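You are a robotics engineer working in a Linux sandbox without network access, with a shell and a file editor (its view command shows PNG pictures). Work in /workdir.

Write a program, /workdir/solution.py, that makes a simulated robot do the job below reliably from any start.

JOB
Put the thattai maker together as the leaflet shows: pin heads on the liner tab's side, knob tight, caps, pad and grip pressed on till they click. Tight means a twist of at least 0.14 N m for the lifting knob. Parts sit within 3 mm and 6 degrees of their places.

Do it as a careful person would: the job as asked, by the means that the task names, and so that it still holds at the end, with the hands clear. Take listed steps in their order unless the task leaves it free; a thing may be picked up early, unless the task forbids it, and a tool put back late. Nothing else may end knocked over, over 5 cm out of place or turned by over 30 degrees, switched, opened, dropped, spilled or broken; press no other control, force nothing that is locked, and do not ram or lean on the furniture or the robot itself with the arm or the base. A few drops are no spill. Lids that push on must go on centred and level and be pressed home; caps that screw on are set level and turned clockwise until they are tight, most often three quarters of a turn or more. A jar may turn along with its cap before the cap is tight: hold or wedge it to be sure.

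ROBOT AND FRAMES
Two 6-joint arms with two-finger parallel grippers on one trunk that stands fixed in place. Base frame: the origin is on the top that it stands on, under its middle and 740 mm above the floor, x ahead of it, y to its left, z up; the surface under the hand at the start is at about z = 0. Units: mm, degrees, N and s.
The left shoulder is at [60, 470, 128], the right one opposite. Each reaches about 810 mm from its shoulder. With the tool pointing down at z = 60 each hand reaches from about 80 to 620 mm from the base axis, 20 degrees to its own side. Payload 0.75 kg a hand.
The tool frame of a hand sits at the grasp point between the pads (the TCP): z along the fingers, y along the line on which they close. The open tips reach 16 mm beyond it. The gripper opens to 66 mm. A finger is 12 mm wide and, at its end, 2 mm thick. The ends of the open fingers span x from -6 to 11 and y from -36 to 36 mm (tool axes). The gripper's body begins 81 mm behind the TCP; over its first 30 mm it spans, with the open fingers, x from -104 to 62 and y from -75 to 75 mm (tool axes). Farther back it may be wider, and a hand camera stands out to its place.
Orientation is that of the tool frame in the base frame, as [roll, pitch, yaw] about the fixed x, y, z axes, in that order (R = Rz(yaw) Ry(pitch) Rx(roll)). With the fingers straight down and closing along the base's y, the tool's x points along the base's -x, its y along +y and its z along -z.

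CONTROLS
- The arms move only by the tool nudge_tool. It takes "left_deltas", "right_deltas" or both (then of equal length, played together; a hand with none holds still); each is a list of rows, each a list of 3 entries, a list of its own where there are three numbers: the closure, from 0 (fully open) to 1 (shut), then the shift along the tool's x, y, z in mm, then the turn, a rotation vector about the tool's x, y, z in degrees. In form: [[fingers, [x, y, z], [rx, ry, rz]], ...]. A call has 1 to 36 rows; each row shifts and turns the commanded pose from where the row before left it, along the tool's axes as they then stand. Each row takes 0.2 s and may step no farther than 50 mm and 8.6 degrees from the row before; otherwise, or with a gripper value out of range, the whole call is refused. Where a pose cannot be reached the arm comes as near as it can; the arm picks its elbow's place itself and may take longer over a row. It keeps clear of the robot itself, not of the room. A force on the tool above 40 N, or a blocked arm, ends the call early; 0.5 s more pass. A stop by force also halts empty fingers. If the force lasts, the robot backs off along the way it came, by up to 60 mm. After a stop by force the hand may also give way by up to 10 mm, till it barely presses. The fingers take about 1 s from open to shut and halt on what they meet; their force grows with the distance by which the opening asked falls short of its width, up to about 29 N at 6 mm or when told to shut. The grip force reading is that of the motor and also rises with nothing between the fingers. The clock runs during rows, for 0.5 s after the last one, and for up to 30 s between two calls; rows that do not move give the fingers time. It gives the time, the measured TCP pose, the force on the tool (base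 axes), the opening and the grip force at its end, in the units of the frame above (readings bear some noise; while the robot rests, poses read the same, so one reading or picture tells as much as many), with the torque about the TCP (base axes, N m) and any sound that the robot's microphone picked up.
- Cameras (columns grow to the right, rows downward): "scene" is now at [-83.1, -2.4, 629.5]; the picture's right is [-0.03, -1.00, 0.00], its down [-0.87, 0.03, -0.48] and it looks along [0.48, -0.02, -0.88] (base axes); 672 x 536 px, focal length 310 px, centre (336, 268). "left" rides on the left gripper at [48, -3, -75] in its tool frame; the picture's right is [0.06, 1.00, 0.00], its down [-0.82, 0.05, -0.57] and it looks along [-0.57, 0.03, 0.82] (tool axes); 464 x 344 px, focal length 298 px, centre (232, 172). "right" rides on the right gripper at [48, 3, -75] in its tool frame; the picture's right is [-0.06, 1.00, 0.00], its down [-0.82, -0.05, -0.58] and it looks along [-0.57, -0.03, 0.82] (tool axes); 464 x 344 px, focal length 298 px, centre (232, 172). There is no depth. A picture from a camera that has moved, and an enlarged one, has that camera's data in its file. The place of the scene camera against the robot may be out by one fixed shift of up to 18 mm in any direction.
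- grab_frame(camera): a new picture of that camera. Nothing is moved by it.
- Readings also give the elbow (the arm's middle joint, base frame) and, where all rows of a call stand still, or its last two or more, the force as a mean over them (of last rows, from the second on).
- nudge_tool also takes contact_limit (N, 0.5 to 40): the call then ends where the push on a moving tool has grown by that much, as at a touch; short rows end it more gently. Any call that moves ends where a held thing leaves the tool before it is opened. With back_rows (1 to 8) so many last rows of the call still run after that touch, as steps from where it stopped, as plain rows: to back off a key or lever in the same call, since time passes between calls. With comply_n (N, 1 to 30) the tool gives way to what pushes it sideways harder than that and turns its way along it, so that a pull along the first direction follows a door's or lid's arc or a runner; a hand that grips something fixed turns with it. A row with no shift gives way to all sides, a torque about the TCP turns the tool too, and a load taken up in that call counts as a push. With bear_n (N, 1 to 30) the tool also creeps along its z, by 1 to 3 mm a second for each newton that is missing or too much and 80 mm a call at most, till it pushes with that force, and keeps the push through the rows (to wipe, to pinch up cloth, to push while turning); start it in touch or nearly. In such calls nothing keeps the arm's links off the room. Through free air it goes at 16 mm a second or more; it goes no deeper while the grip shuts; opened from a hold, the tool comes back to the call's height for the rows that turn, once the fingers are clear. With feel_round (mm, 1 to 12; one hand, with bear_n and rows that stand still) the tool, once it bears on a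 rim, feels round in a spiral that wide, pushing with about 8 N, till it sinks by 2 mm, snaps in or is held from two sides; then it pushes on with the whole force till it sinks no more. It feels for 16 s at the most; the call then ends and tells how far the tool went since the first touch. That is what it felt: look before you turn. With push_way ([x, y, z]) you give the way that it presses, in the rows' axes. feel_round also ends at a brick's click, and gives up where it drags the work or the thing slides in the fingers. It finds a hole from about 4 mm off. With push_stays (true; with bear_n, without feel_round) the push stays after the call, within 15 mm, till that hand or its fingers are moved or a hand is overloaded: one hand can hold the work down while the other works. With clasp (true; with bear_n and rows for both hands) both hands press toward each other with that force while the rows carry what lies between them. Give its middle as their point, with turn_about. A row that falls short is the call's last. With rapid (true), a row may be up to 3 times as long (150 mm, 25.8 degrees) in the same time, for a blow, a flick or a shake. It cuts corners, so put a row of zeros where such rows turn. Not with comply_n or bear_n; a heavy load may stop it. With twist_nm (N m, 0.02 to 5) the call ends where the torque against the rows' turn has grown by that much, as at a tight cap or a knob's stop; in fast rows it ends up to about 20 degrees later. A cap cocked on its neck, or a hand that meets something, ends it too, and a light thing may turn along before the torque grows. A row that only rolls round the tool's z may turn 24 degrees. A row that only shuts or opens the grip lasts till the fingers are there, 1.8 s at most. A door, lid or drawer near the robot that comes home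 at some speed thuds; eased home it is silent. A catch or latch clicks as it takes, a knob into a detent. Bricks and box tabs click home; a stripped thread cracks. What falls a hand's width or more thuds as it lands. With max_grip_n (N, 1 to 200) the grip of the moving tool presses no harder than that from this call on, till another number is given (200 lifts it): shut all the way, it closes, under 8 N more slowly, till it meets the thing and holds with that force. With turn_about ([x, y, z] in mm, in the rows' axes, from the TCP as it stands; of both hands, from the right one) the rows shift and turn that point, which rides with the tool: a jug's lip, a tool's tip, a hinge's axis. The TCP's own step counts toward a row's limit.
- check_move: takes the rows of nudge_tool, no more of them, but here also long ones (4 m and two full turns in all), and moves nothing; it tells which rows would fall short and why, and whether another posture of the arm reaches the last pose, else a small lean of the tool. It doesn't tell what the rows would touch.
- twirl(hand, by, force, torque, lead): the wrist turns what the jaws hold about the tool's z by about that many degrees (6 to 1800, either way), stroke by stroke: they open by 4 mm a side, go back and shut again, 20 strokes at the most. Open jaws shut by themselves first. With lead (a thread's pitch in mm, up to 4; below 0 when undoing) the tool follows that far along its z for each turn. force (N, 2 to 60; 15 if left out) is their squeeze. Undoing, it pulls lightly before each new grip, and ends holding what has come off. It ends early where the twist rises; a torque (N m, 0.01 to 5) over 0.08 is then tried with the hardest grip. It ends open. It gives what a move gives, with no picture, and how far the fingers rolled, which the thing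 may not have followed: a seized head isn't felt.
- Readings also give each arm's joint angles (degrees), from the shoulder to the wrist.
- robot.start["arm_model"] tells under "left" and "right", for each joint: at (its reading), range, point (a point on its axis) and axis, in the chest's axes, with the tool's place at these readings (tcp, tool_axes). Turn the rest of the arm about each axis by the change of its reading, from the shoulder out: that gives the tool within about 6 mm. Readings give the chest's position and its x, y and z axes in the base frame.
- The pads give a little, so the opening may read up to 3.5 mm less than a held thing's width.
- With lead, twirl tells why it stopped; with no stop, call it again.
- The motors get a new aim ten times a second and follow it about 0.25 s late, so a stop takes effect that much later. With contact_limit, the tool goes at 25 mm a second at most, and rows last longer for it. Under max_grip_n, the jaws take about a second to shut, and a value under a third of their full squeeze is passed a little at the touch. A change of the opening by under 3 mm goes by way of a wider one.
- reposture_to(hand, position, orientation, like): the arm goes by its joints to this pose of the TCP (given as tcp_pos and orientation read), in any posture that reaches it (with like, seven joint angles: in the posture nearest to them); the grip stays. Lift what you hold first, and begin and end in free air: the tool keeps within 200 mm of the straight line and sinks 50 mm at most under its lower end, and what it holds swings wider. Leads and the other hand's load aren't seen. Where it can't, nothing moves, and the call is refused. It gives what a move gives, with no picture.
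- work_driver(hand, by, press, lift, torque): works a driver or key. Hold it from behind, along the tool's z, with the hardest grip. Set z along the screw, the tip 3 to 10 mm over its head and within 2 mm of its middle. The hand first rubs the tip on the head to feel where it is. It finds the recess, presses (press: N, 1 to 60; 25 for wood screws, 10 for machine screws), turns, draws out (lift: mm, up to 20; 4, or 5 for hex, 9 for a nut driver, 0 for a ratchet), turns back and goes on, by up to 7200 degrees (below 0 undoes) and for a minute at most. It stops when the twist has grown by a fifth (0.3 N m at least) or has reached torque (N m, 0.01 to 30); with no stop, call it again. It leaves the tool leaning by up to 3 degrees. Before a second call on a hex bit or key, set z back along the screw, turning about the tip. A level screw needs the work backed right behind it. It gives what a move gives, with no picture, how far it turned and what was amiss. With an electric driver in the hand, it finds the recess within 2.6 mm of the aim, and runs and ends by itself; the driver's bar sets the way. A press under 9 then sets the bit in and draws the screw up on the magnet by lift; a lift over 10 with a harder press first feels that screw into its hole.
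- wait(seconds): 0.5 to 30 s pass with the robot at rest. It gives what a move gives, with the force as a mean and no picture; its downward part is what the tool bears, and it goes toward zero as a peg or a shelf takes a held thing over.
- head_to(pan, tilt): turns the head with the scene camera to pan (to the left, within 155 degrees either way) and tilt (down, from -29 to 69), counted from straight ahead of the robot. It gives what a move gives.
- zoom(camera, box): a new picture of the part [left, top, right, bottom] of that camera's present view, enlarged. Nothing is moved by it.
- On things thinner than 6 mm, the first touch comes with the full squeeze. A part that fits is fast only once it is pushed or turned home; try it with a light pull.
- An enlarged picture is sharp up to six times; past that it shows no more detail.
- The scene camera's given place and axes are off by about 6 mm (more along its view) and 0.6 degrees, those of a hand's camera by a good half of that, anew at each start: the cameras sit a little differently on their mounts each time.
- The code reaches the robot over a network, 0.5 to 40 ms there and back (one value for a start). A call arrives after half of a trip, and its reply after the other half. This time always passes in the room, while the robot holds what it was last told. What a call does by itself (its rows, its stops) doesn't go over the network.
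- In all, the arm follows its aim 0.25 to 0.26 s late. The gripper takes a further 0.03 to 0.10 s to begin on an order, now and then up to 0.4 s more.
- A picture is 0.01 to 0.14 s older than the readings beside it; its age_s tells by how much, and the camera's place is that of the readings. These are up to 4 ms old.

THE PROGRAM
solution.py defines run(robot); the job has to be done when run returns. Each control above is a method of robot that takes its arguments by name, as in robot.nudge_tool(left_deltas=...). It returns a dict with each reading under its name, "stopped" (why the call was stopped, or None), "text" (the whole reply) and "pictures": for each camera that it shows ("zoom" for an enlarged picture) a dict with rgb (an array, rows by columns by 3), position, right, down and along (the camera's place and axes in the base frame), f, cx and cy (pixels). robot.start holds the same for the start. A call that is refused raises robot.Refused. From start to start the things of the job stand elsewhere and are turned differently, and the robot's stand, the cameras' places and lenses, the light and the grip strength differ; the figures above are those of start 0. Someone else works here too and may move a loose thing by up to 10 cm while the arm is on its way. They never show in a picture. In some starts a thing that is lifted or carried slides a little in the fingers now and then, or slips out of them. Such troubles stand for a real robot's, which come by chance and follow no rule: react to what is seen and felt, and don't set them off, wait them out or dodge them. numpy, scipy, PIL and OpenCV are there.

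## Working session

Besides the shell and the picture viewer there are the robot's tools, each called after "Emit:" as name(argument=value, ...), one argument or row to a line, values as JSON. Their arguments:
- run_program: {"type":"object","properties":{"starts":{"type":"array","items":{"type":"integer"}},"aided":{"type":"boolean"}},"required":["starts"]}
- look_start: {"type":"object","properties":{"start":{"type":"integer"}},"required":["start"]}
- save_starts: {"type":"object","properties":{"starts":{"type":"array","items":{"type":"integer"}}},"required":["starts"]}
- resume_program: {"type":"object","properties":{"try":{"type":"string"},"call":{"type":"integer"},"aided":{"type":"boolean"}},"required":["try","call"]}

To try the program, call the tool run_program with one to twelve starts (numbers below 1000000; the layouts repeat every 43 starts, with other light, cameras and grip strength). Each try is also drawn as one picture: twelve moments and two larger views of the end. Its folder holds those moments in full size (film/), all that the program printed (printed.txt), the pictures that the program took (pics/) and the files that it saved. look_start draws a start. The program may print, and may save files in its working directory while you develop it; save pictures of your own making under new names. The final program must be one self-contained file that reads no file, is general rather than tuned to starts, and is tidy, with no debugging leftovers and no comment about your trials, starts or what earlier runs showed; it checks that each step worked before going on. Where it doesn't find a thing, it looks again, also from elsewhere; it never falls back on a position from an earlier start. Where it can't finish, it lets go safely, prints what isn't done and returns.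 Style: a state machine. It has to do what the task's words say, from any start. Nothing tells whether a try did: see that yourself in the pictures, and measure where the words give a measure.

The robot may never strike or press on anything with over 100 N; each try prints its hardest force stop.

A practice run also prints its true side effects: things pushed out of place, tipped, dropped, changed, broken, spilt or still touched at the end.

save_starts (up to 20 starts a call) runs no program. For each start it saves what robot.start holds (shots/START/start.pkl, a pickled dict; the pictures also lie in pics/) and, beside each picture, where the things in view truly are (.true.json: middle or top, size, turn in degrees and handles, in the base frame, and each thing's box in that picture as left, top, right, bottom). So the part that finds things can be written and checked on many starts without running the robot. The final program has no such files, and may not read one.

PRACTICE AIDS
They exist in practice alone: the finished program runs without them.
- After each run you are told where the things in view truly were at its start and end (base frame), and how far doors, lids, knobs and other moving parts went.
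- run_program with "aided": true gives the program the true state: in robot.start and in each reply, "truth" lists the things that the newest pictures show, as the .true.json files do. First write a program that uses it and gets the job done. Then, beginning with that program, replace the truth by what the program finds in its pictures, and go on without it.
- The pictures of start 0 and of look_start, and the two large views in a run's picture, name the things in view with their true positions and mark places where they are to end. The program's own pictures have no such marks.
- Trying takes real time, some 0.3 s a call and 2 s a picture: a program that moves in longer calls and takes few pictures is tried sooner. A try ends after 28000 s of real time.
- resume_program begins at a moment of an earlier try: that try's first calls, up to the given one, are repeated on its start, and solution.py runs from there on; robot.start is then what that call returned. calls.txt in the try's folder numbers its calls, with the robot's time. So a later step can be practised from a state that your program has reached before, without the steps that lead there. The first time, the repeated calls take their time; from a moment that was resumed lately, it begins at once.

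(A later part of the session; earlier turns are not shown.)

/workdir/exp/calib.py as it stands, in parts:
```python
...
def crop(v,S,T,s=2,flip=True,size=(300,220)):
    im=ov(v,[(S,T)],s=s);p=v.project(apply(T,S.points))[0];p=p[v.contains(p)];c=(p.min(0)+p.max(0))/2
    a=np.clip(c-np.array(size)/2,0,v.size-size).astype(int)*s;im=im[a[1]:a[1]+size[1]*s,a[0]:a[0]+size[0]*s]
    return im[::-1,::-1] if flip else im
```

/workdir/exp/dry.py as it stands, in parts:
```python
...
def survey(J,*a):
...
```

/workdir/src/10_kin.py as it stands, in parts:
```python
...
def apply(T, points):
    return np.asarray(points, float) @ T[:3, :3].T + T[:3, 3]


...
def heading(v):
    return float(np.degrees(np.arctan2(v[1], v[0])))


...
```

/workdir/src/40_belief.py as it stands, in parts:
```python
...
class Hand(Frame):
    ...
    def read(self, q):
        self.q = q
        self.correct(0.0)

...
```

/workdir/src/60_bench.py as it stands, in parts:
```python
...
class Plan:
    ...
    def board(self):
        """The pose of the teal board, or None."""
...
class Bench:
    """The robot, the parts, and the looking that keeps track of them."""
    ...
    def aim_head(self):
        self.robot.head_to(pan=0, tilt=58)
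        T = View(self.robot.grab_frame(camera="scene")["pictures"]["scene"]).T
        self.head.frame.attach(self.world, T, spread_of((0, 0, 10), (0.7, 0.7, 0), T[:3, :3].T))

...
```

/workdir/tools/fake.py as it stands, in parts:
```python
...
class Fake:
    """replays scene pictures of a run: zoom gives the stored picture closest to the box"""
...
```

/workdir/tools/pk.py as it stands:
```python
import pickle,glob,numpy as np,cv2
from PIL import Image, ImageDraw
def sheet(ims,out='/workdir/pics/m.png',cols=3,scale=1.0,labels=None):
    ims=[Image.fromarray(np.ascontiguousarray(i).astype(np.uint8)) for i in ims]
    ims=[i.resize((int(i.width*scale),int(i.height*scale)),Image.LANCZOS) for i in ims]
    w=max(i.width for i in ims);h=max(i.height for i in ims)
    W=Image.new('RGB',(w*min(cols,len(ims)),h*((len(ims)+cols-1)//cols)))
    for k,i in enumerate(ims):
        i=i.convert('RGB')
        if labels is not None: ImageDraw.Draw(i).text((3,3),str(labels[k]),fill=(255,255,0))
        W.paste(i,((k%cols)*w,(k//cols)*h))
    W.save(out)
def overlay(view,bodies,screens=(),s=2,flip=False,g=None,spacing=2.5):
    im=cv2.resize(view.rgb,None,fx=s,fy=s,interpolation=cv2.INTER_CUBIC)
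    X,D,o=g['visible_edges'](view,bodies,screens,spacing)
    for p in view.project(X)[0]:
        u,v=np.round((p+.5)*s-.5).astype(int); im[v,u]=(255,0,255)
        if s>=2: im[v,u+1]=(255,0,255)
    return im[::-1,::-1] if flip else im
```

Emit:
resume_program(
  try="020_start23",
  call=457,
  aided=true,
)

```text
start 23: the program ran to its end; ended at 1000 s after 50 calls; force stops 0; side effects: tp knob is still touched; picture: runs/021_start23/film.png
truly, at the start (base frame, mm): hinged base middle [318.0, 3.0, 47.0], turned -90.0 degrees; liner disc middle [371.0, -361.0, 24.0], turned -89.0 degrees; top plate middle [370.0, 253.0, 23.0], turned -25.0 degrees; lever arm middle [247.0, -237.0, 32.0], turned 180.0 degrees; hinge pin middle [178.0, -187.0, 32.0], turned 89.0 degrees; hinge pin middle [177.0, -297.0, 32.0], turned 89.0 degrees; pressure pad middle [217.0, 315.0, 19.0], turned -137.0 degrees; lifting knob middle [90.0, 311.0, 14.0], turned -95.0 degrees; hand grip middle [181.0, 240.0, 34.0], turned -91.0 degrees; pin cap middle [225.0, 123.0, 32.0], turned -90.0 degrees; pin cap middle [170.0, 123.0, 32.0], turned -90.0 degrees; checked cloth middle [599.0, -399.0, 16.0], its own corners [[633.0, -364.0, 1.0], [575.0, -300.0, 3.0], [542.0, -469.0, 7.0], [697.0, -483.0, 1.0]], 29% lying open; teal parts board middle [299.0, 3.0, 16.0], turned -90.0 degrees
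truly, at the end (base frame, mm): hinged base middle [322.0, -5.0, 47.0], turned -98.0 degrees; liner disc middle [321.0, -21.0, 44.0], turned -97.0 degrees; top plate middle [340.0, 7.0, 45.0], turned -97.0 degrees; lever arm middle [247.0, -237.0, 32.0], turned 180.0 degrees; hinge pin middle [178.0, -187.0, 32.0], turned 171.0 degrees; hinge pin middle [412.0, -19.0, 44.0], turned 173.0 degrees; pressure pad middle [217.0, 315.0, 19.0], turned -137.0 degrees; hand grip middle [181.0, 240.0, 34.0], turned -90.0 degrees; pin cap middle [225.0, 123.0, 32.0], turned -93.0 degrees; pin cap middle [416.0, 12.0, 44.0], turned 173.0 degrees; teal parts board middle [299.0, 3.0, 16.0], turned -90.0 degrees; thattai maker leaflet middle [612.0, 23.0, 133.0], turned -90.0 degrees; checked cloth middle [599.0, -399.0, 16.0], its own corners [[633.0, -364.0, 1.0], [575.0, -300.0, 3.0], [542.0, -469.0, 7.0], [697.0, -483.0, 1.0]], 29% lying open
128:0.02 124:0.02 122:-0.02 119:0.04 116:0.05 113:0.01 110:0.04 107:0.08 104:0.04 101:0.06 98:0.08 95:0.15 92:0.17 90:0.25 87:0.21 84:0.26 81:0.24 78:0.30 75:0.36 73:0.42 70:0.50 68:0.50 64:0.36 61:0.43 58:0.38 54:0.28 51:0.30 49:0.38 45:0.28 41:0.18 39:0.25 35:0.18 33:0.31 28:0.05 26:0.09 23:0.12 20:-0.04 17:-0.04 14:-0.01 11:-0.01 8:-0.01 5:0.02 2:-0.02 -1:-0.01 -4:-0.05 -7:0.01 -10:0.06 -13:0.06 -16:0.08 -19:0.02
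```

View /workdir/pics/m.png

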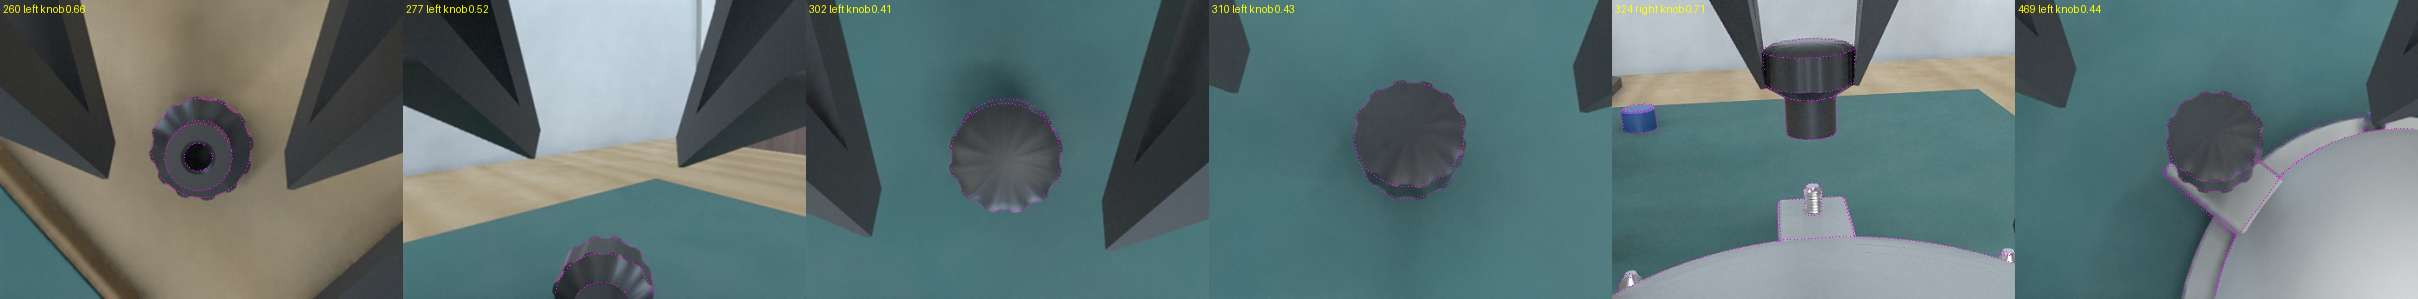

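```bash
cd /workdir && python3 -c "
from PIL import Image
im=Image.open('runs/021_start23/film.png');im.crop((640,600,1280,1000)).resize((480,300)).save('pics/m.png')"
```

```text
(no output)
```

View /workdir/pics/m.png

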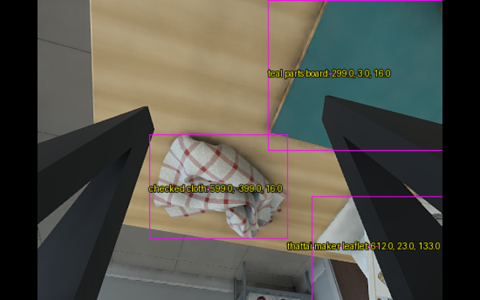

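```bash
cd /workdir && for r in 27 16 23; do grep -A1 -E 'PINCH \w+ (plate|lever)' runs/020_start$r/log.txt | grep mv | sed 's/  */ /g; s/\[ /[/g' | cut -c10-125; done; cat > exp/w.py <<'EOF'
exec(open('/workdir/exp/hdr.py').read())
exec(open('/workdir/tools/fake.py').read())
for r,tb,tl in(('020_start27',(291,-41),(240,-282)),('020_start16',(339,20),(276,-218)),('020_start23',(299,3),(247,-237))):
    J=Bench(Fake('/workdir/runs/'+r,1,22));J.aim_head();J.survey()
    print(r,round(heading(J.board[:3,0]),1),[(p.kind,apply(inv(J.board),p.middle)[:2].round(0)) for p in J.parts.values() if p.kind in CRADLES])
EOF
python3 exp/w.py | sed 's/array//g; s/  */ /g'
```

```text
 mv l 8 [366.9 204.6 78.2] err [-1.65 0.91 -7.29] dq [0.08 0.94 0.09 0.1 0.17 0.18] w 9.7 
] mv l 8 [421.7 319. 78.5] err [-3.36 1.12 -6.94] dq [-0.05 0.66 0.56 0.28 -0.02 -0.02] w 9.8 
 mv l 8 [384.6 256.1 80. ] err [-1.97 0.14 -6.29] dq [0.02 0.73 0.2 0.37 -0.09 -0.12] w 9.6 
s] mv r 8 [249.3 -200.8 88.1] err [0.15 1.12 -0.31] dq [0.17 0.12 -0.07 -0.15 -0.18 0.03] w 13.1 
020_start27 -0.5 [('lever', ([ -60., -245.])), ('grip', ([-130., 232.])), ('pin', ([-130., -195.])), ('pin', ([-129., -305.])), ('cap', ([-140., 115.])), ('cap', ([-85., 115.]))]
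020_start16 -4.0 [('lever', ([ -56., -238.])), ('grip', ([-125., 239.])), ('pin', ([-126., -298.])), ('pin', ([-126., -188.])), ('cap', ([-135., 122.])), ('cap', ([-80., 122.]))]
020_start23 -0.4 [('lever', ([ -55., -240.])), ('grip', ([-124., 237.])), ('pin', ([-125., -301.])), ('pin', ([-125., -190.])), ('cap', ([-134., 120.])), ('cap', ([-79., 120.]))]
```

```bash
cd /workdir && wc -l src/* && cat src/90_job.py
```

```text
  128 src/10_kin.py
  251 src/20_vision.py
  108 src/30_parts.py
  163 src/40_belief.py
  190 src/50_arm.py
  253 src/60_bench.py
  116 src/70_moves.py
  182 src/80_handling.py
  137 src/85_staging.py
  372 src/90_job.py
 1900 total


# ---------------------------------------------------------------- the job

class Step:
    """One line of the leaflet. A part goes to its seat on a host along a way, with its lead point first.
    It is lined up at the first of the stops, in mm short of the seat, and looked at again at each of the others."""

    def __init__(self, name, host, seat, way, stops, finish, lead=(0, 0, 0), pin=None):
        self.name, self.host, self.seat, self.way, self.stops = name, host, seat, way, stops
        self.finish, self.lead, self.pin = finish, vec(*lead), pin
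        self.fast, self.done, self.setbacks = False, False, 0


def hinge_steps(which, hinge):
    return [Step(which + " pin", "base", pose(hinge + EX * FORK_HALF, axes_along(EX)), -EX, (60, 47, 36, 15, 0), "release", -EZ * PIN_SHAFT),
            Step(which + " cap", "base", pose(hinge - EX * FORK_HALF, axes_along(-EX)), EX, (18, 5), "back_up", pin=which + " pin")]


def leaflet():
    return [Step("liner", "base", pose(EZ * BASE_TOP), -EZ, (18, 0), "release"),
            Step("plate", "base", pose(LOW_HINGE - KNUCKLE), -EZ, (24, 13, 0), "release", KNUCKLE),
            *hinge_steps("low", LOW_HINGE),
            Step("knob", "plate", pose(KNOB_SEAT + EZ), -EZ, (14, 4.5), "screw"),
            Step("pad", "plate", pose(PAD_SEAT), -EZ, (14, 4), "press"),
            Step("lever", "base", pose(HIGH_HINGE), -EZ, (27, 14, 0), "release"),
            *hinge_steps("high", HIGH_HINGE),
            Step("grip", "lever", pose(EY * ROD_START, axes_along(EY)), -EY, (62, 47, 26, 6), "back_up", pin="high pin")]


class Job(Stager):
    """The state machine. Each state is a method that gives the name of the next; a setback leads to `recover`."""

    PATIENCE = 7
    PITCH, THREAD_LENGTH, TIGHT = 1.0, 6.0, 0.21

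    def __init__(self, robot):
        super().__init__(Link(robot))
        self.steps = leaflet()
        self.step, self.arm, self.backer, self.calibrated = self.steps[0], None, None, []

    def run(self):
        state = "take_stock"
        while state:
            try:
                state = getattr(self, state)()
            except Setback as setback:
                print(f"{self.step.name}: {setback}")
                self.step.setbacks += 1
                state = "recover" if self.step.setbacks <= self.PATIENCE else "give_up"

    # ---- what the states share

    @property
    def part(self):
        return self.parts[self.step.name]

    @property
    def host(self):
        return self.parts[self.step.host]

    @property
    def way(self):
        return self.host.T[:3, :3] @ self.step.way

    def seat(self, short=0.0):
        return shifted(self.host.T @ self.step.seat, -self.way * short)

    def misfit(self):
        """How far the part's lead point is short of its seat and beside its way, and the part's angle from its seat."""
        part, seat = self.part, self.seat()
        miss = apply(seat, self.step.lead) - apply(part.T, self.step.lead)
        angle = angle_between(part.T[:3, 2], seat[:3, 2]) if part.kind in TURNED else gap(part.T, seat)[1]
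        return miss @ self.way, np.linalg.norm(np.cross(miss, self.way)), angle

    def engaged(self):
        short, beside, angle = self.misfit()
        return -5 < short < self.step.stops[0] - 4 and beside < 6 and angle < 15

    def inspect(self, short=0.0):
        """Looks at the part and its host with every camera that is near; gives how well the part was seen."""
        watched = list(dict.fromkeys([self.base, self.host, self.part]))
        focus = (apply(self.seat(short), self.step.lead) + apply(self.seat(short), self.part.shape.middle)) / 2
        cameras = [arm.camera for arm in self.arms if not self.parked(arm)] + [self.head]
        fits = [self.look(camera, focus, 35 + 0.7 * self.part.shape.radius, watched) for camera in cameras]
        seen = [max((fit.score for fit in column if fit and fit.count > 15), default=0.0) for column in zip(*fits)]
        if seen[0] < self.SEEN:
            self.base.lose()
            raise Setback("the base is not where it was")
        return seen[-1]

    def touched(self):
        """The work may have shifted under a hand."""
        self.base.loosen(spread_of((1.5, 1.5, 0), (0, 0, 1)))
        if self.host is not self.base:
            self.host.loosen(spread_of(0.3, 0.3))
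        if self.arm.load:
            self.check_hold(self.arm)
            self.jostle(self.arm, 0.5)

    def clicked(self):
        """Whether the part has snapped home and not popped off again."""
        for sound in self.robot.sounds:
            if sound in ("snap", "click", "pop") and self.part.kind in ("cap", "pad", "grip"):
                self.step.fast = sound != "pop"
        self.robot.sounds.clear()
        return self.step.fast

    def fittings(self, holds):
        """Adds to each (cost, arm, grasp) what it takes to bring the part to its seat with it."""
        leave = -self.way * (self.step.stops[0] + 8)
        return [(cost + self.easiest(arm, self.part, grasp, self.seat(), leave)[0], arm, grasp) for cost, arm, grasp in holds
                if not (self.step.pin and arm is self.right)]

    def advance(self, stop, sway):
        """Moves the held part along its way to a stop, circling by `sway` to find the opening."""
        arm, start = self.arm, self.misfit()[0]
        shares = np.linspace(0, 1, max(int(abs(start - stop) / 1.5), 24 if sway else 3) + 1)[1:]
        sideways = axes_along(self.way)[:, :2] if self.part.kind in TURNED else self.host.T[:3, :2] * (1, 0.3)
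        circles = [sway * np.sin(np.pi * s) ** 0.5 * sideways @ (np.cos(6 * np.pi * s), np.sin(6 * np.pi * s)) for s in shares]
        poses = [self.tool_for(arm, shifted(self.seat(start + (stop - start) * s), circle)) for s, circle in zip(shares, circles)]
        arm.follow(arm.joints_along(line(arm.T, poses[0], 1.5) + poses[1:]), free=False)
        self.touched()
        self.inspect(stop)

    def dismiss_backer(self):
        arm, self.backer = self.backer, None
        if arm:
            self.let_go(arm, None, -self.base.T[:3, 0])
            arm.move(shifted(arm.T, self.base.T[:3, :3] @ vec(35, 0, 25)), step=6.0)

    # ---- the states

    def take_stock(self):
        for arm in self.arms:
            self.park(arm)
        if self.board is None:
            self.aim_head()
        self.survey()
        for arm in self.arms:
            if arm not in self.calibrated:
                self.find_mount(arm)
                self.calibrate(arm)
                self.calibrated.append(arm)
        return "choose"

    def choose(self):
        undone = [step for step in self.steps if not step.done]
        if not undone:
            return "finish"
        self.step = undone[0]
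        if not (self.host.known and self.part.known):
            return "search"
        if self.arm and self.arm.load:
            return "present"
        if self.site_cost(self.base.T) > (1 if self.step is self.steps[0] else 1.5):
            return "place_base"
        return "fetch"

    def search(self):
        raise Setback(f"the {self.part.kind if self.host.known else self.host.kind} is not found")

    def place_base(self):
        self.arm = None
        self.slide_base()
        self.step.setbacks += 0.5
        return "take_stock" if self.step.setbacks <= self.PATIENCE else "give_up"

    def fetch(self):
        choice = cheapest(self.fittings(self.holds(self.part, GRASPS[self.part.kind])))
        if choice is None or choice[0] > 4:
            return "regrasp"
        _, self.arm, grasp = choice
        self.park(self.other(self.arm))
        self.pick(self.arm, self.part, grasp)
        if self.engaged():
            return "insert"
        self.lift(self.arm)
        return "present"

    def regrasp(self):
        """Lays the part down so that it can be taken as the step needs it; a part on its head goes by way of its side."""
        part, self.arm = self.part, None
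        fittings = [option for option in self.fittings((grasp.cost, arm, grasp) for arm in self.arms for grasp in GRASPS[part.kind])
                    if option[0] < np.inf]
        if not fittings:
            return "place_base"
        ready = [(cost + min(c + self.easiest(arm, part, grasp, T)[0] for c, arm, grasp in fittings), T)
                 for cost, T in self.layouts(part, LOOKS[part.kind][3][0])]
        if not self.relay(part, ready):
            turning = [waist_grasp(part.kind, lean, 3.5) for lean in (52.5, 142.5)] if part.kind in TURNED else []
            halfway = [(cost + self.easiest(arm, part, grasp, T)[0], T)
                       for cost, T in self.layouts(part, 90) for arm in self.arms for grasp in turning]
            if not self.relay(part, halfway) and not self.relay(part, list(self.layouts(part, 180))):
                raise Setback(f"no hand can take the {part.kind} as it lies")
        self.step.setbacks += 0.5
        return "fetch" if self.step.setbacks <= self.PATIENCE else "give_up"

    def present(self):
        """Carries the part to just before its seat and lines it up there by sight."""
        arm, standoff = self.arm, self.step.stops[0]
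        leave = -self.way * (standoff + 8)
        seat = self.easiest(arm, self.part, arm.grasp, self.seat(), leave)[1]
        if seat is None:
            self.put_aside(arm)
            return "place_base"
        tool = seat @ arm.grasp.tool
        if self.step.finish == "screw":
            tool = tool @ pose(rotation=rot(EZ * (-140 - arm.kinematics.mirror * arm.joints_along([tool])[0][5])))
        self.travel(arm, shifted(tool, leave + EZ * 8))
        self.check_hold(arm)
        self.jostle(arm)
        self.touched()
        self.watch(arm, apply(self.seat(standoff), self.step.lead), tool)
        for each in self.arms:
            self.look(each.camera, bearings=True)
        for attempt in range(6):
            self.check_hold(arm)
            if self.inspect(standoff) < self.SEEN:
                self.put_aside(arm)
                raise Setback(f"the {self.part.kind} has turned in the fingers")
            short, beside, angle = self.misfit()
            if attempt and abs(short - standoff) < 2.5 and beside < 1.8 and angle < 1.2:
                break
            arm.settle(self.tool_for(arm, self.seat(standoff)), 1.2, 4.0)
        return "insert"

    def insert(self):
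        for stop in self.step.stops[1:]:
            if stop and self.misfit()[0] < stop:
                continue
            for sway in (0.0, 1.3, 2.3):
                self.advance(stop or -0.7, sway)
                short, beside, angle = self.misfit()
                if self.clicked() or (short < stop + 2.5 if stop else short < 1.5 and beside < 1.2 + 0.3 * sway and angle < 3):
                    break
            else:
                raise Setback(f"the {self.part.kind} does not go in")
        return self.step.finish

    def back_up(self):
        """The other hand holds the hinge pin by its head against the coming push."""
        arm, pin = self.other(self.arm), self.parts[self.step.pin]
        pin.loosen(spread_of((0, 0, 2), 0))
        self.look(arm.camera, pin.middle, 55, [pin])
        worker = self.arm.bodies(self.arm.joints_along([self.tool_for(self.arm, self.seat())])[0])
        leave, options = self.base.T[:3, :3] @ vec(35, 0, 25), []
        for cost, each, grasp in self.holds(pin, [waist_grasp("pin", lean, 5) for lean in range(25, 60, 5)], leave):
            if each is arm:
                apart = clearance(arm.bodies(arm.hand.readings_for(pin.T @ grasp.tool)), worker, 30.0)
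                options.append((cost + (30 - apart) / 8 if apart > 10 else np.inf, grasp))
        if not cheapest(options):
            raise Setback("there is no room to hold the pin")
        self.backer, arm.grasp = arm, cheapest(options)[1]
        self.pinch(arm, pin, arm.grasp, leave)
        if abs(arm.width - arm.grasp.width) > 4:
            raise Setback("the pin's head is not between the fingers")
        return "press"

    def press(self):
        """Pushes a little harder each time, till the part clicks."""
        for force in (2, 3, 4, 5, 6, 7, 8, 10, 12, 14):
            if self.clicked():
                return "release"
            plans = {self.arm: self.arm.leaning(self.way * force, True)}
            if self.backer:
                plans[self.backer] = self.backer.leaning(-self.way * force, self.part.kind == "cap")
            play(plans)
        raise Setback(f"the {self.part.kind} does not click")

    def screw(self):
        """Turns the knob down stroke by stroke, slowly where the thread may end, till the twist is enough."""
        arm, turned = self.arm, 0.0
        m = arm.kinematics.mirror
        quick = 360 * (min(self.misfit()[0], self.THREAD_LENGTH) - 0.7) / self.PITCH
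        self.park(self.other(arm))
        while turned < 360 * (self.THREAD_LENGTH / self.PITCH + 2):
            while m * arm.hand.q[5] < 145:
                before = arm.hand.q[5]
                if turned < quick - 5:
                    free = arm.roll(min(150 - m * before, quick - turned), 7.0, twist_nm=0.12)
                else:
                    free = arm.roll(min(150 - m * before, 10), 2.0, twist_nm=0.12)
                turned += m * (arm.hand.q[5] - before)
                if (not free or arm.torque > 0.12) and self.tighten():
                    return "release"
            self.touched()
            self.inspect(3)
            if self.misfit()[0] > self.THREAD_LENGTH + 0.7:
                break
            self.regrip()
        raise Setback("the knob does not take its thread")

    def tighten(self):
        for _ in range(30):
            self.arm.roll(0.5, 0.5)
            self.step.fast = self.arm.torque > self.TIGHT
            if self.step.fast:
                break
        return self.step.fast

    def regrip(self):
        arm, knob = self.arm, self.part
        self.let_go(arm, self.host)
        arm.roll(-150 - arm.kinematics.mirror * arm.hand.q[5], 7.0)
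        if self.inspect(3) < self.SEEN or not self.engaged():
            knob.lose()
            raise Setback("the knob has come off its stud")
        T = spun(self.seat(self.misfit()[0]), arm.grasp.tool, arm.T[:3, :3])
        arm.settle(T @ arm.grasp.tool, 1.0, 2.0)
        arm.jaws(0)
        knob.put(arm.hand, T, 0.7, 1.0)
        arm.load = knob
        self.check_hold(arm)

    def release(self):
        arm = self.arm
        if self.backer:
            play({each: each.leaning(self.way * sense) for each, sense in ((arm, 1), (self.backer, -1))})
        self.let_go(arm, self.host, self.way)
        self.dismiss_backer()
        self.park(self.other(arm))
        arm.move(shifted(arm.T, LIFT * 0.6 - arm.T[:3, 2] * 20), step=6.0)
        return "verify"

    def verify(self):
        self.arm.jaws(FULL_OPENING)
        self.touched()
        if self.inspect() < self.SEEN:
            self.part.lose()
            raise Setback(f"the {self.part.kind} is not seen in its place")
        short, beside, angle = self.misfit()
        self.clicked()
        if np.hypot(short, beside) > 2.2 or angle > 4 or not (self.step.fast or self.step.finish == "release"):
            raise Setback(f"the {self.part.kind} is not home")
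        self.step.done = True
        return "choose"

    def recover(self):
        """Frees the hands from the work, then takes stock."""
        self.dismiss_backer()
        for arm in self.arms:
            self.check_hold(arm)
            if arm.load is self.part and self.engaged() and not self.step.fast:
                arm.move(shifted(arm.T, -self.way * (self.step.stops[0] + 4 - self.misfit()[0])), step=2.0, free=False)
            elif arm.load is self.base or (arm.load is self.part and self.step.fast) or (arm.closure == 1 and not arm.load):
                self.let_go(arm, self.world if arm.load is self.base else self.host)
            elif arm.load and (arm is not self.arm or arm.load is not self.part):
                self.put_aside(arm)
        return "take_stock"

    def finish(self):
        for arm in self.arms:
            self.park(arm)
        print("The thattai maker is put together.")

    def give_up(self):
        for arm in self.arms:
            try:
                self.dismiss_backer()
                if arm.load and not self.engaged() and arm.load is not self.base:
                    self.put_aside(arm)
                arm.jaws(FULL_OPENING)
                arm.load = None
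                self.park(arm)
            except Setback as setback:
                print(setback)
        print("Not done:", ", ".join(step.name for step in self.steps if not step.done))


def run(robot):
    Job(robot).run()
```

```bash
cd /workdir && cat src/10_kin.py src/30_parts.py src/40_belief.py
```

```text
import copy
import itertools
import re

import numpy as np
import cv2
from scipy.spatial import ConvexHull
from scipy.spatial.transform import Rotation

# ---------------------------------------------------------------- geometry

EX, EY, EZ = np.eye(3)


def vec(*xyz):
    return np.array(xyz, float)


def unit(v):
    v = np.asarray(v, float)
    return v / max(np.linalg.norm(v), 1e-12)


def wrap(angle):
    return (angle + 180.0) % 360.0 - 180.0


def rot(rotvec):
    """Rotation matrix of a rotation vector in degrees."""
    return cv2.Rodrigues(np.radians(np.asarray(rotvec, float)))[0]


def rotvec(matrix):
    return Rotation.from_matrix(matrix[:3, :3]).as_rotvec(degrees=True)


def pose(position=(0, 0, 0), rotation=None):
    T = np.eye(4)
    T[:3, 3] = position
    if rotation is not None:
        T[:3, :3] = rotation
    return T


def inv(T):
    return pose(-T[:3, :3].T @ T[:3, 3], T[:3, :3].T)


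def apply(T, points):
    return np.asarray(points, float) @ T[:3, :3].T + T[:3, 3]


def shifted(T, shift):
    return pose(T[:3, 3] + shift, T[:3, :3])


def blend(A, B, share):
    turn = rotvec(A[:3, :3].T @ B[:3, :3])
    return pose(A[:3, 3] + share * (B[:3, 3] - A[:3, 3]), A[:3, :3] @ rot(share * turn))


def gap(A, B):
    """Distance in mm and angle in degrees between two poses."""
    return np.linalg.norm(A[:3, 3] - B[:3, 3]), np.linalg.norm(rotvec(A[:3, :3].T @ B[:3, :3]))


def heading(v):
    return float(np.degrees(np.arctan2(v[1], v[0])))


def angle_between(a, b):
    return float(np.degrees(np.arccos(np.clip(unit(a) @ unit(b), -1, 1))))


def hand_axes(facing, lean=0.0):
    """Tool axes, fingers down, camera looking along the heading `facing`, tips leaning that way."""
    return rot(EZ * facing) @ np.diag([-1.0, 1.0, -1.0]) @ rot(EY * -lean)


# ---------------------------------------------------------------- arm kinematics

UPPER_ARM, ELBOW_OFFSET, FOREARM, HAND = np.hypot(300.0, 59.55), np.degrees(np.arctan2(59.55, 300.0)), 300.0, 199.8
JOINT_RANGE = np.array([[-45, 130], [-40, 68], [24, 174], [-168, 168], [12, 123], [-171, 171]], float)


class Kinematics:
    """Waist, shoulder, elbow and a spherical wrist; the left arm's angles mirror the right one's."""

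    def __init__(self, side):
        self.mirror = 1.0 if side == "right" else -1.0
        self.shoulder = vec(60, -470 * self.mirror, 128)

    def chain(self, q):
        """The tool pose, and a point and the axis of each joint."""
        m = self.mirror
        waist = rot(EZ * m * q[0])
        elbow = self.shoulder + waist @ rot(EY * (q[1] + ELBOW_OFFSET)) @ EZ * UPPER_ARM
        fore = waist @ rot(EY * (q[1] + q[2]))
        wrist = elbow + fore[:, 2] * FOREARM
        rolled = fore @ rot(EZ * m * q[3])
        tool = rolled @ rot(EY * q[4]) @ rot(EZ * m * q[5])
        points = np.array([self.shoulder, self.shoulder, elbow, wrist, wrist, wrist])
        axes = np.array([m * EZ, waist[:, 1], waist[:, 1], m * fore[:, 2], rolled[:, 1], m * tool[:, 2]])
        return pose(wrist + tool[:, 2] * HAND, tool), points, axes

    def forward(self, q):
        return self.chain(q)[0]

    def jacobian(self, q):
        """Tool shift (mm) and turn (degrees) in base axes for one degree of each joint."""
        T, points, axes = self.chain(q)
        return np.vstack([np.radians(np.cross(axes, T[:3, 3] - points)).T, axes.T])

    def inverse(self, T):
        """Joint angles for a tool pose, or None if the wrist is out of reach."""
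        m = self.mirror
        w = T[:3, 3] - T[:3, 2] * HAND - self.shoulder
        span = np.linalg.norm(w)
        cos_bend = (span ** 2 - UPPER_ARM ** 2 - FOREARM ** 2) / (2 * UPPER_ARM * FOREARM)
        if abs(cos_bend) > 1:
            return None
        bend = np.arccos(cos_bend)
        upper = np.arctan2(np.hypot(w[0], w[1]), w[2]) - np.arctan2(FOREARM * np.sin(bend), UPPER_ARM + FOREARM * cos_bend)
        waist, shoulder, elbow = heading(w), np.degrees(upper) - ELBOW_OFFSET, np.degrees(bend) + ELBOW_OFFSET
        M = (rot(EZ * waist) @ rot(EY * (shoulder + elbow))).T @ T[:3, :3]
        pitch = np.degrees(np.arccos(np.clip(M[2, 2], -1, 1)))
        roll, twist = heading(M[:, 2]), heading((-M[2, 0], M[2, 1]))
        return vec(m * waist, shoulder, elbow, m * roll, pitch, m * twist)


# ---------------------------------------------------------------- the parts (mm)
# Base, liner and plate: origin under the disc's middle, x to the liner tab, y to the low fork.
# Lever: origin in its eye, y along the bar. Turned parts: origin at the mouth or shoulder; they go on along -z.

BOARD_TOP = 12.0
LOW_HINGE, HIGH_HINGE, FORK_HALF = vec(0, 90.2, 31.1), vec(0, -92.2, 57.9), 20.8
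BASE_TOP, LINER_THICK = 20.0, 2.0
KNOB_SEAT, PAD_SEAT, KNUCKLE = vec(-88.1, 0, 6.2), vec(0, -15, 14), vec(0, 90.2, 9)
PIN_SHAFT, ROD_START, ROD_END = 54.0, 116.5, 172.0


def base_solids():
    solids = [lathe([(8, 80), (18, 80)], sides=96), box((-10.6, 10.6), (-99.8, -84.5), (15, 46.3))]
    for hinge, radius, foot in ((LOW_HINGE, 10, 102.5), (HIGH_HINGE, 11.1, -103.5)):
        solids.append(box((-20.5, 20.5), (0.7 * foot, foot), (5, 15.7), 0.8))
        for side in (1, -1):
            inner, outer = side * 10.6, side * FORK_HALF
            solids.append(np.vstack([lathe([(inner, radius), (outer, radius)], 0, hinge),
                                     box((inner, outer), hinge[1] + vec(-radius, radius), (15.7, 15.8))]))
            solids.append(lathe([(inner - side * 0.02, 4.25), (outer + side * 0.02, 4.25)], 0, hinge))
    for x, y in ((73, 17), (73, -17), (-53, 53), (-53, -53)):
        solids.append(lathe([(18, 3.6), (24.8, 3.6), (28, 1.4)], 2, (x, y, 0), 16))
    return solids


def bore(radius):
    """A token solid that gives a flat face the rim of a hole."""
    return lathe([(-0.02, radius), (1, radius)])


SHAPES = {
    "base": Shape(base_solids()),
    "liner": Shape([lathe([(LINER_THICK - 0.3, 70), (LINER_THICK, 70)], sides=96),
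                    box((60, 100), (-12, 12), (LINER_THICK - 0.3, LINER_THICK + 0.1)), box((96, 100), (-12, 12), (0, 23.7), 0.6)]),
    "plate": Shape([lathe([(1.1, 70), (5.8, 70), (8.5, 49), (10.5, 7)], sides=96),
                    box((-101.1, -68), (-11.9, 11.9), (0.9, 6.2), 0.7), lathe([(0, 2.8), (9.1, 2.8)], 2, KNOB_SEAT, 16),
                    lathe([(-10.1, 9.2), (10.1, 9.2)], 0, KNUCKLE), lathe([(-10.12, 4.3), (10.12, 4.3)], 0, KNUCKLE),
                    box((-10.3, 10.3), (62, 85), (6.2, 12.2), 0.7),
                    box((-4.7, 4.7), (8.4, 61.8), (3, 20.2), 0.9), box((-4.7, 4.7), (-60.2, -36.2), (3, 20.2), 0.9),
                    lathe([(-6, 11), (0, 11)], 2, PAD_SEAT), lathe([(0, 4), (7, 4), (8, 2.9)], 2, PAD_SEAT)]),
    "lever": Shape([lathe([(-10, 10), (10, 10)], 0), lathe([(-10.02, 4.3), (10.02, 4.3)], 0),
                    box((-7, 7), (6, ROD_START), (-7, 7), 0.6), lathe([(ROD_START, 4.9), (ROD_END - 2, 4.9), (ROD_END, 2.9)], 1)]),
    "pin": Shape([lathe([(0, 9), (15.2, 9), (16, 8.2)]), lathe([(0, 3.9), (3 - PIN_SHAFT, 3.9), (-PIN_SHAFT, 2)])]),
    "cap": Shape([lathe([(0, 9), (16.5, 9), (18, 7.5)]), bore(4.7)]),
    "knob": Shape([lathe([(0, 8), (12.2, 8)]), lathe([(12.2, 8), (16.2, 13.8), (26.3, 13.8), (28, 6)]), bore(3.3)]),
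    "pad": Shape([lathe([(0, 11), (12.7, 11), (14, 10)]), bore(4.2)]),
    "grip": Shape([lathe([(0, 11), (69, 11), (72, 8)]), bore(6.5)]),
}

TURNED = ("pin", "cap", "grip", "pad", "knob")

# The board's cradles: where the middle of each cradled part lies, in the board's frame.
CRADLES = {"lever": [(-50, -241, 32)], "pin": [(-120, -191, 32), (-120, -301, 32)],
           "cap": [(-75, 119, 32), (-130, 119, 32)], "grip": [(-120, 236, 33.5)]}

BOARD = Shape([box((-165, 165), (-380, 380), (-30, BOARD_TOP))])
TABLE = Shape([box((-300, 900), (-900, 900), (-200, 0))])

# The leaflet leans behind the board; in the board's frame.
LEAFLET = Shape([np.array([(x, y, z) for x, z in ((183, 0), (250, 275), (450, 0), (450, 275)) for y in (-280, 340)], float)])

# Colour class, length and width from above, and the tilts (degrees) at which each kind may come to rest.
LOOKS = {"base": ("metal", 160, 160, [0]), "liner": ("metal", 140, 140, [0]), "plate": ("metal", 140, 140, [0]),
         "lever": ("metal", 180, 16, [0, 90]), "pin": ("brass", 70, 11, [84, 180]), "cap": ("orange", 21, 21, [0, 90, 180]),
         "grip": ("red", 74, 24, [90]), "pad": ("blue", 25, 25, [0, 45, 90, 135, 180]), "knob": ("black", 30, 30, [0, 70, 90, 180])}

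STANDS = Shape([box(x + vec(-12, 12), y + vec(-0.4, 0.4) * LOOKS[kind][1], (BOARD_TOP, z))
                for kind, cradles in CRADLES.items() for x, y, z in cradles])

# The robot: hand in tool axes, limbs along z from their joints, feet and camera pole in the base frame.
TIP_Z, TIP_X, FULL_OPENING = 15.5, 4.0, 66.0
FINGER = np.array([(x, y, TIP_Z) for x in (-1, 9) for y in (0, 1.5)] + [(x, y, -55.5) for x in (-26.5, 23) for y in (7.1, 34)])
FINGERS = [Shape([FINGER * (1, side, 1)]) for side in (1, -1)]
FINGER_ROOTS = [Shape([box((-28, 28), (side * 6, side * 36), (-80, -46), 5)]) for side in (1, -1)]
PALM = Shape([box((-22, 26), (-75, 75), (-108, -80)), box((-26, 26), (-34, 34), (-215, -108)),
              box((24, 62), (-12, 12), (-94, -70), 5), box((-70, -26), (-14, 14), (-142, -112)),
              np.array([(x, y, z) for x, z in ((-104, -93), (-63, -112), (-77, -143), (-119, -123)) for y in (-24, 24)], float)])
LIMB = Shape([lathe([(-25, 36), (325, 36)], sides=8)])
FIXTURES = Shape([lathe([(0, 52), (40, 52)], sides=12), np.vstack([lathe([(0, 28)], 2, at, 8) for at in ((0, 0, 0), (-120, 0, 480))])]
                 + [lathe([(0, r), (top, r)], 2, (60, y, 0), 12) for y in (-470, 470) for r, top in ((102, 22), (68, 90), (55, 150))])
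WALL_Y = 568.0
WALL = Shape([box((-300, 900), (WALL_Y, 800), (-100, 900))])


def fingers_at(shapes, T, opening):
    return [(shape, T @ pose(EY * side * opening / 2)) for shape, side in zip(shapes, (1, -1))]


def axes_along(z):
    """Some axes whose z has this direction."""
    z = unit(z)
    x = unit(np.cross(z, EZ) if abs(z[2]) < 0.99 else np.cross(EY, z))
    return np.column_stack([x, np.cross(z, x), z])


def clearance(bodies, obstacles, enough=25.0):
    """The least distance from the edges of some (shape, pose) bodies to others, up to what is enough."""
    least = enough
    for shape, T in bodies:
        for other, U in obstacles:
            if np.linalg.norm(apply(T, shape.middle) - apply(U, other.middle)) < shape.radius + other.radius + least:
                V = inv(U) @ T
                least = min(least, other.distance(apply(V, shape.skeleton)).min())
                if other.radius < 2 * shape.radius:
                    least = min(least, shape.distance(apply(inv(V), other.skeleton)).min())
    return least


# ---------------------------------------------------------------- what is known, and how well

def spread_of(shift, turn, axes=np.eye(3)):
    """Covariance of a twist with these standard deviations along and about the given axes."""
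    columns = leeway(shift, turn, axes)
    return columns @ columns.T


def carry_twist(T, pivot):
    """Turns a twist in a pose's own axes into a twist in world axes about a pivot."""
    R = T[:3, :3]
    return np.block([[R, np.radians(np.cross(R.T, pivot - T[:3, 3])).T], [np.zeros((3, 3)), R]])


class Belief:
    """A Kalman filter over the small errors of a tree of frames."""

    def __init__(self):
        self.frames, self.P = [], np.zeros((0, 0))

    def enrol(self, frame, size):
        self.frames.append(frame)
        self.P = np.pad(self.P, (0, size))
        return slice(len(self.P) - size, len(self.P))

    def between(self, frame, other, pivot):
        """How the errors move one frame against another, and the covariance of that motion."""
        H = frame.sensitivity(pivot) - other.sensitivity(pivot)
        return H, H @ self.P @ H.T

    def absorb(self, H, fit):
        gain = np.linalg.solve(fit.freedom, H @ self.P).T
        self.P -= gain @ (np.eye(6) - fit.spread) @ gain.T
        for frame in self.frames:
            frame.correct(gain[frame.slots] @ fit.amounts)


class Frame:
    """An uncertain pose that rides on its parent."""

    def __init__(self, belief, parent, local, spread):
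        self.belief, self.slots = belief, belief.enrol(self, len(spread))
        self.attach(parent, local, spread)

    def attach(self, parent, local, spread):
        self.parent, self.local = parent, local
        self.belief.P[self.slots] = self.belief.P.T[self.slots] = 0
        self.loosen(spread)

    def loosen(self, spread):
        self.belief.P[self.slots, self.slots] += spread

    @property
    def T(self):
        return self.local if self.parent is None else self.parent.T @ self.local

    def own_spread(self, shift, turn, about):
        """A spread along and about the axes of another pose, in this frame's terms."""
        A = carry_twist(inv(self.T) @ about, np.zeros(3))
        return A @ spread_of(shift, turn) @ A.T

    def own_sensitivity(self, pivot):
        return carry_twist(self.T, pivot)

    def sensitivity(self, pivot):
        H = np.zeros((6, len(self.belief.P))) if self.parent is None else self.parent.sensitivity(pivot)
        H[:, self.slots] = self.own_sensitivity(pivot)
        return H

    def correct(self, step):
        self.local = self.local @ pose(step[:3], rot(step[3:]))


class Hand(Frame):
    """The true tool pose: each joint is off its reading by a fixed offset and by a drift that goes with the posture."""

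    OFFSET, DRIFT, DRIFT_RANGE = 2.5, 0.5, 45.0

    def __init__(self, trunk, kinematics, q):
        self.kinematics, self.q, self.anchor, self.errors = kinematics, q, q, np.zeros(12)
        super().__init__(trunk.belief, trunk, kinematics.forward(q), np.diag(np.repeat([self.OFFSET, self.DRIFT], 6) ** 2))

    def kinship(self, q):
        return np.exp(-0.5 * (((q - self.anchor) * (1, 1, 1, 0.7, 0.7, 0.4) / self.DRIFT_RANGE) ** 2).sum())

    def error_at(self, q):
        return self.errors[:6] + self.errors[6:] * self.kinship(q)

    def chain(self, q):
        """The true tool pose and joint points for these readings."""
        T, points, _ = self.kinematics.chain(q + self.error_at(q))
        return self.parent.T @ T, apply(self.parent.T, points)

    def meets_wall(self, q):
        """Whether the bend of the upper arm, behind the elbow, swings too far to the left."""
        waist, shoulder = np.radians((q + self.error_at(q))[:2])
        return self.kinematics.shoulder[1] + self.kinematics.mirror * 300 * np.sin(shoulder) * np.sin(waist) > WALL_Y

    def readings_for(self, T, beyond=0.0):
        """The joint readings at which the tool truly has this pose, or None."""
        true = self.kinematics.inverse(inv(self.parent.T) @ T)
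        if true is None:
            return None
        q = true - self.error_at(true - self.errors[:6])
        return q if ((q > JOINT_RANGE[:, 0] - beyond) & (q < JOINT_RANGE[:, 1] + beyond)).all() else None

    def read(self, q):
        self.q = q
        self.correct(0.0)

    def age(self):
        """Forgets the drift as far as the posture has changed."""
        keep = np.repeat([1.0, self.kinship(self.q)], 6)
        self.errors, self.anchor = self.errors * keep, self.q
        self.belief.P[self.slots] *= keep[:, None]
        self.belief.P[:, self.slots] *= keep
        self.loosen(np.diag((1 - keep ** 2) * self.DRIFT ** 2 + np.repeat([0, 0.02 ** 2], 6)))

    def own_sensitivity(self, pivot):
        J = carry_twist(pose(self.T[:3, 3]), pivot) @ self.kinematics.jacobian(self.q + self.error_at(self.q))
        return np.hstack([J, J])

    def correct(self, step):
        self.errors = self.errors + step
        self.local = self.kinematics.forward(self.q + self.error_at(self.q))


class Part(Frame):
    """One piece of the kit. It has no parent while its whereabouts are unknown."""

    def __init__(self, belief, kind):
        super().__init__(belief, None, np.eye(4), np.zeros((6, 6)))
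        self.kind, self.shape = kind, SHAPES[kind]

    @property
    def known(self):
        return self.parent is not None and getattr(self.parent, "known", True)

    @property
    def body(self):
        return self.shape, self.T

    @property
    def middle(self):
        return apply(self.T, self.shape.middle)

    def put(self, parent, T, shift, turn, about=None):
        """Takes the part to be at a world pose, give or take, from now on riding on the parent."""
        self.attach(parent, inv(parent.T) @ T, 0.0)
        self.loosen(self.own_spread(shift, turn, pose(self.middle) if about is None else about))

    def doubt(self):
        """How far the part may have slipped in the fingers or been pushed, if it is not seen where it was."""
        if isinstance(self.parent, Hand):
            return self.own_spread((4, 0.4, 4), (2, 12, 2), self.parent.T @ pose(EZ * 10))
        if isinstance(self.parent, Part):
            return self.own_spread(3, 4, pose(self.middle))
        return self.own_spread((8, 8, 0.3), (0.3, 0.3, 6), pose(self.middle))

    def lose(self):
        self.attach(None, self.T, 0.0)
```

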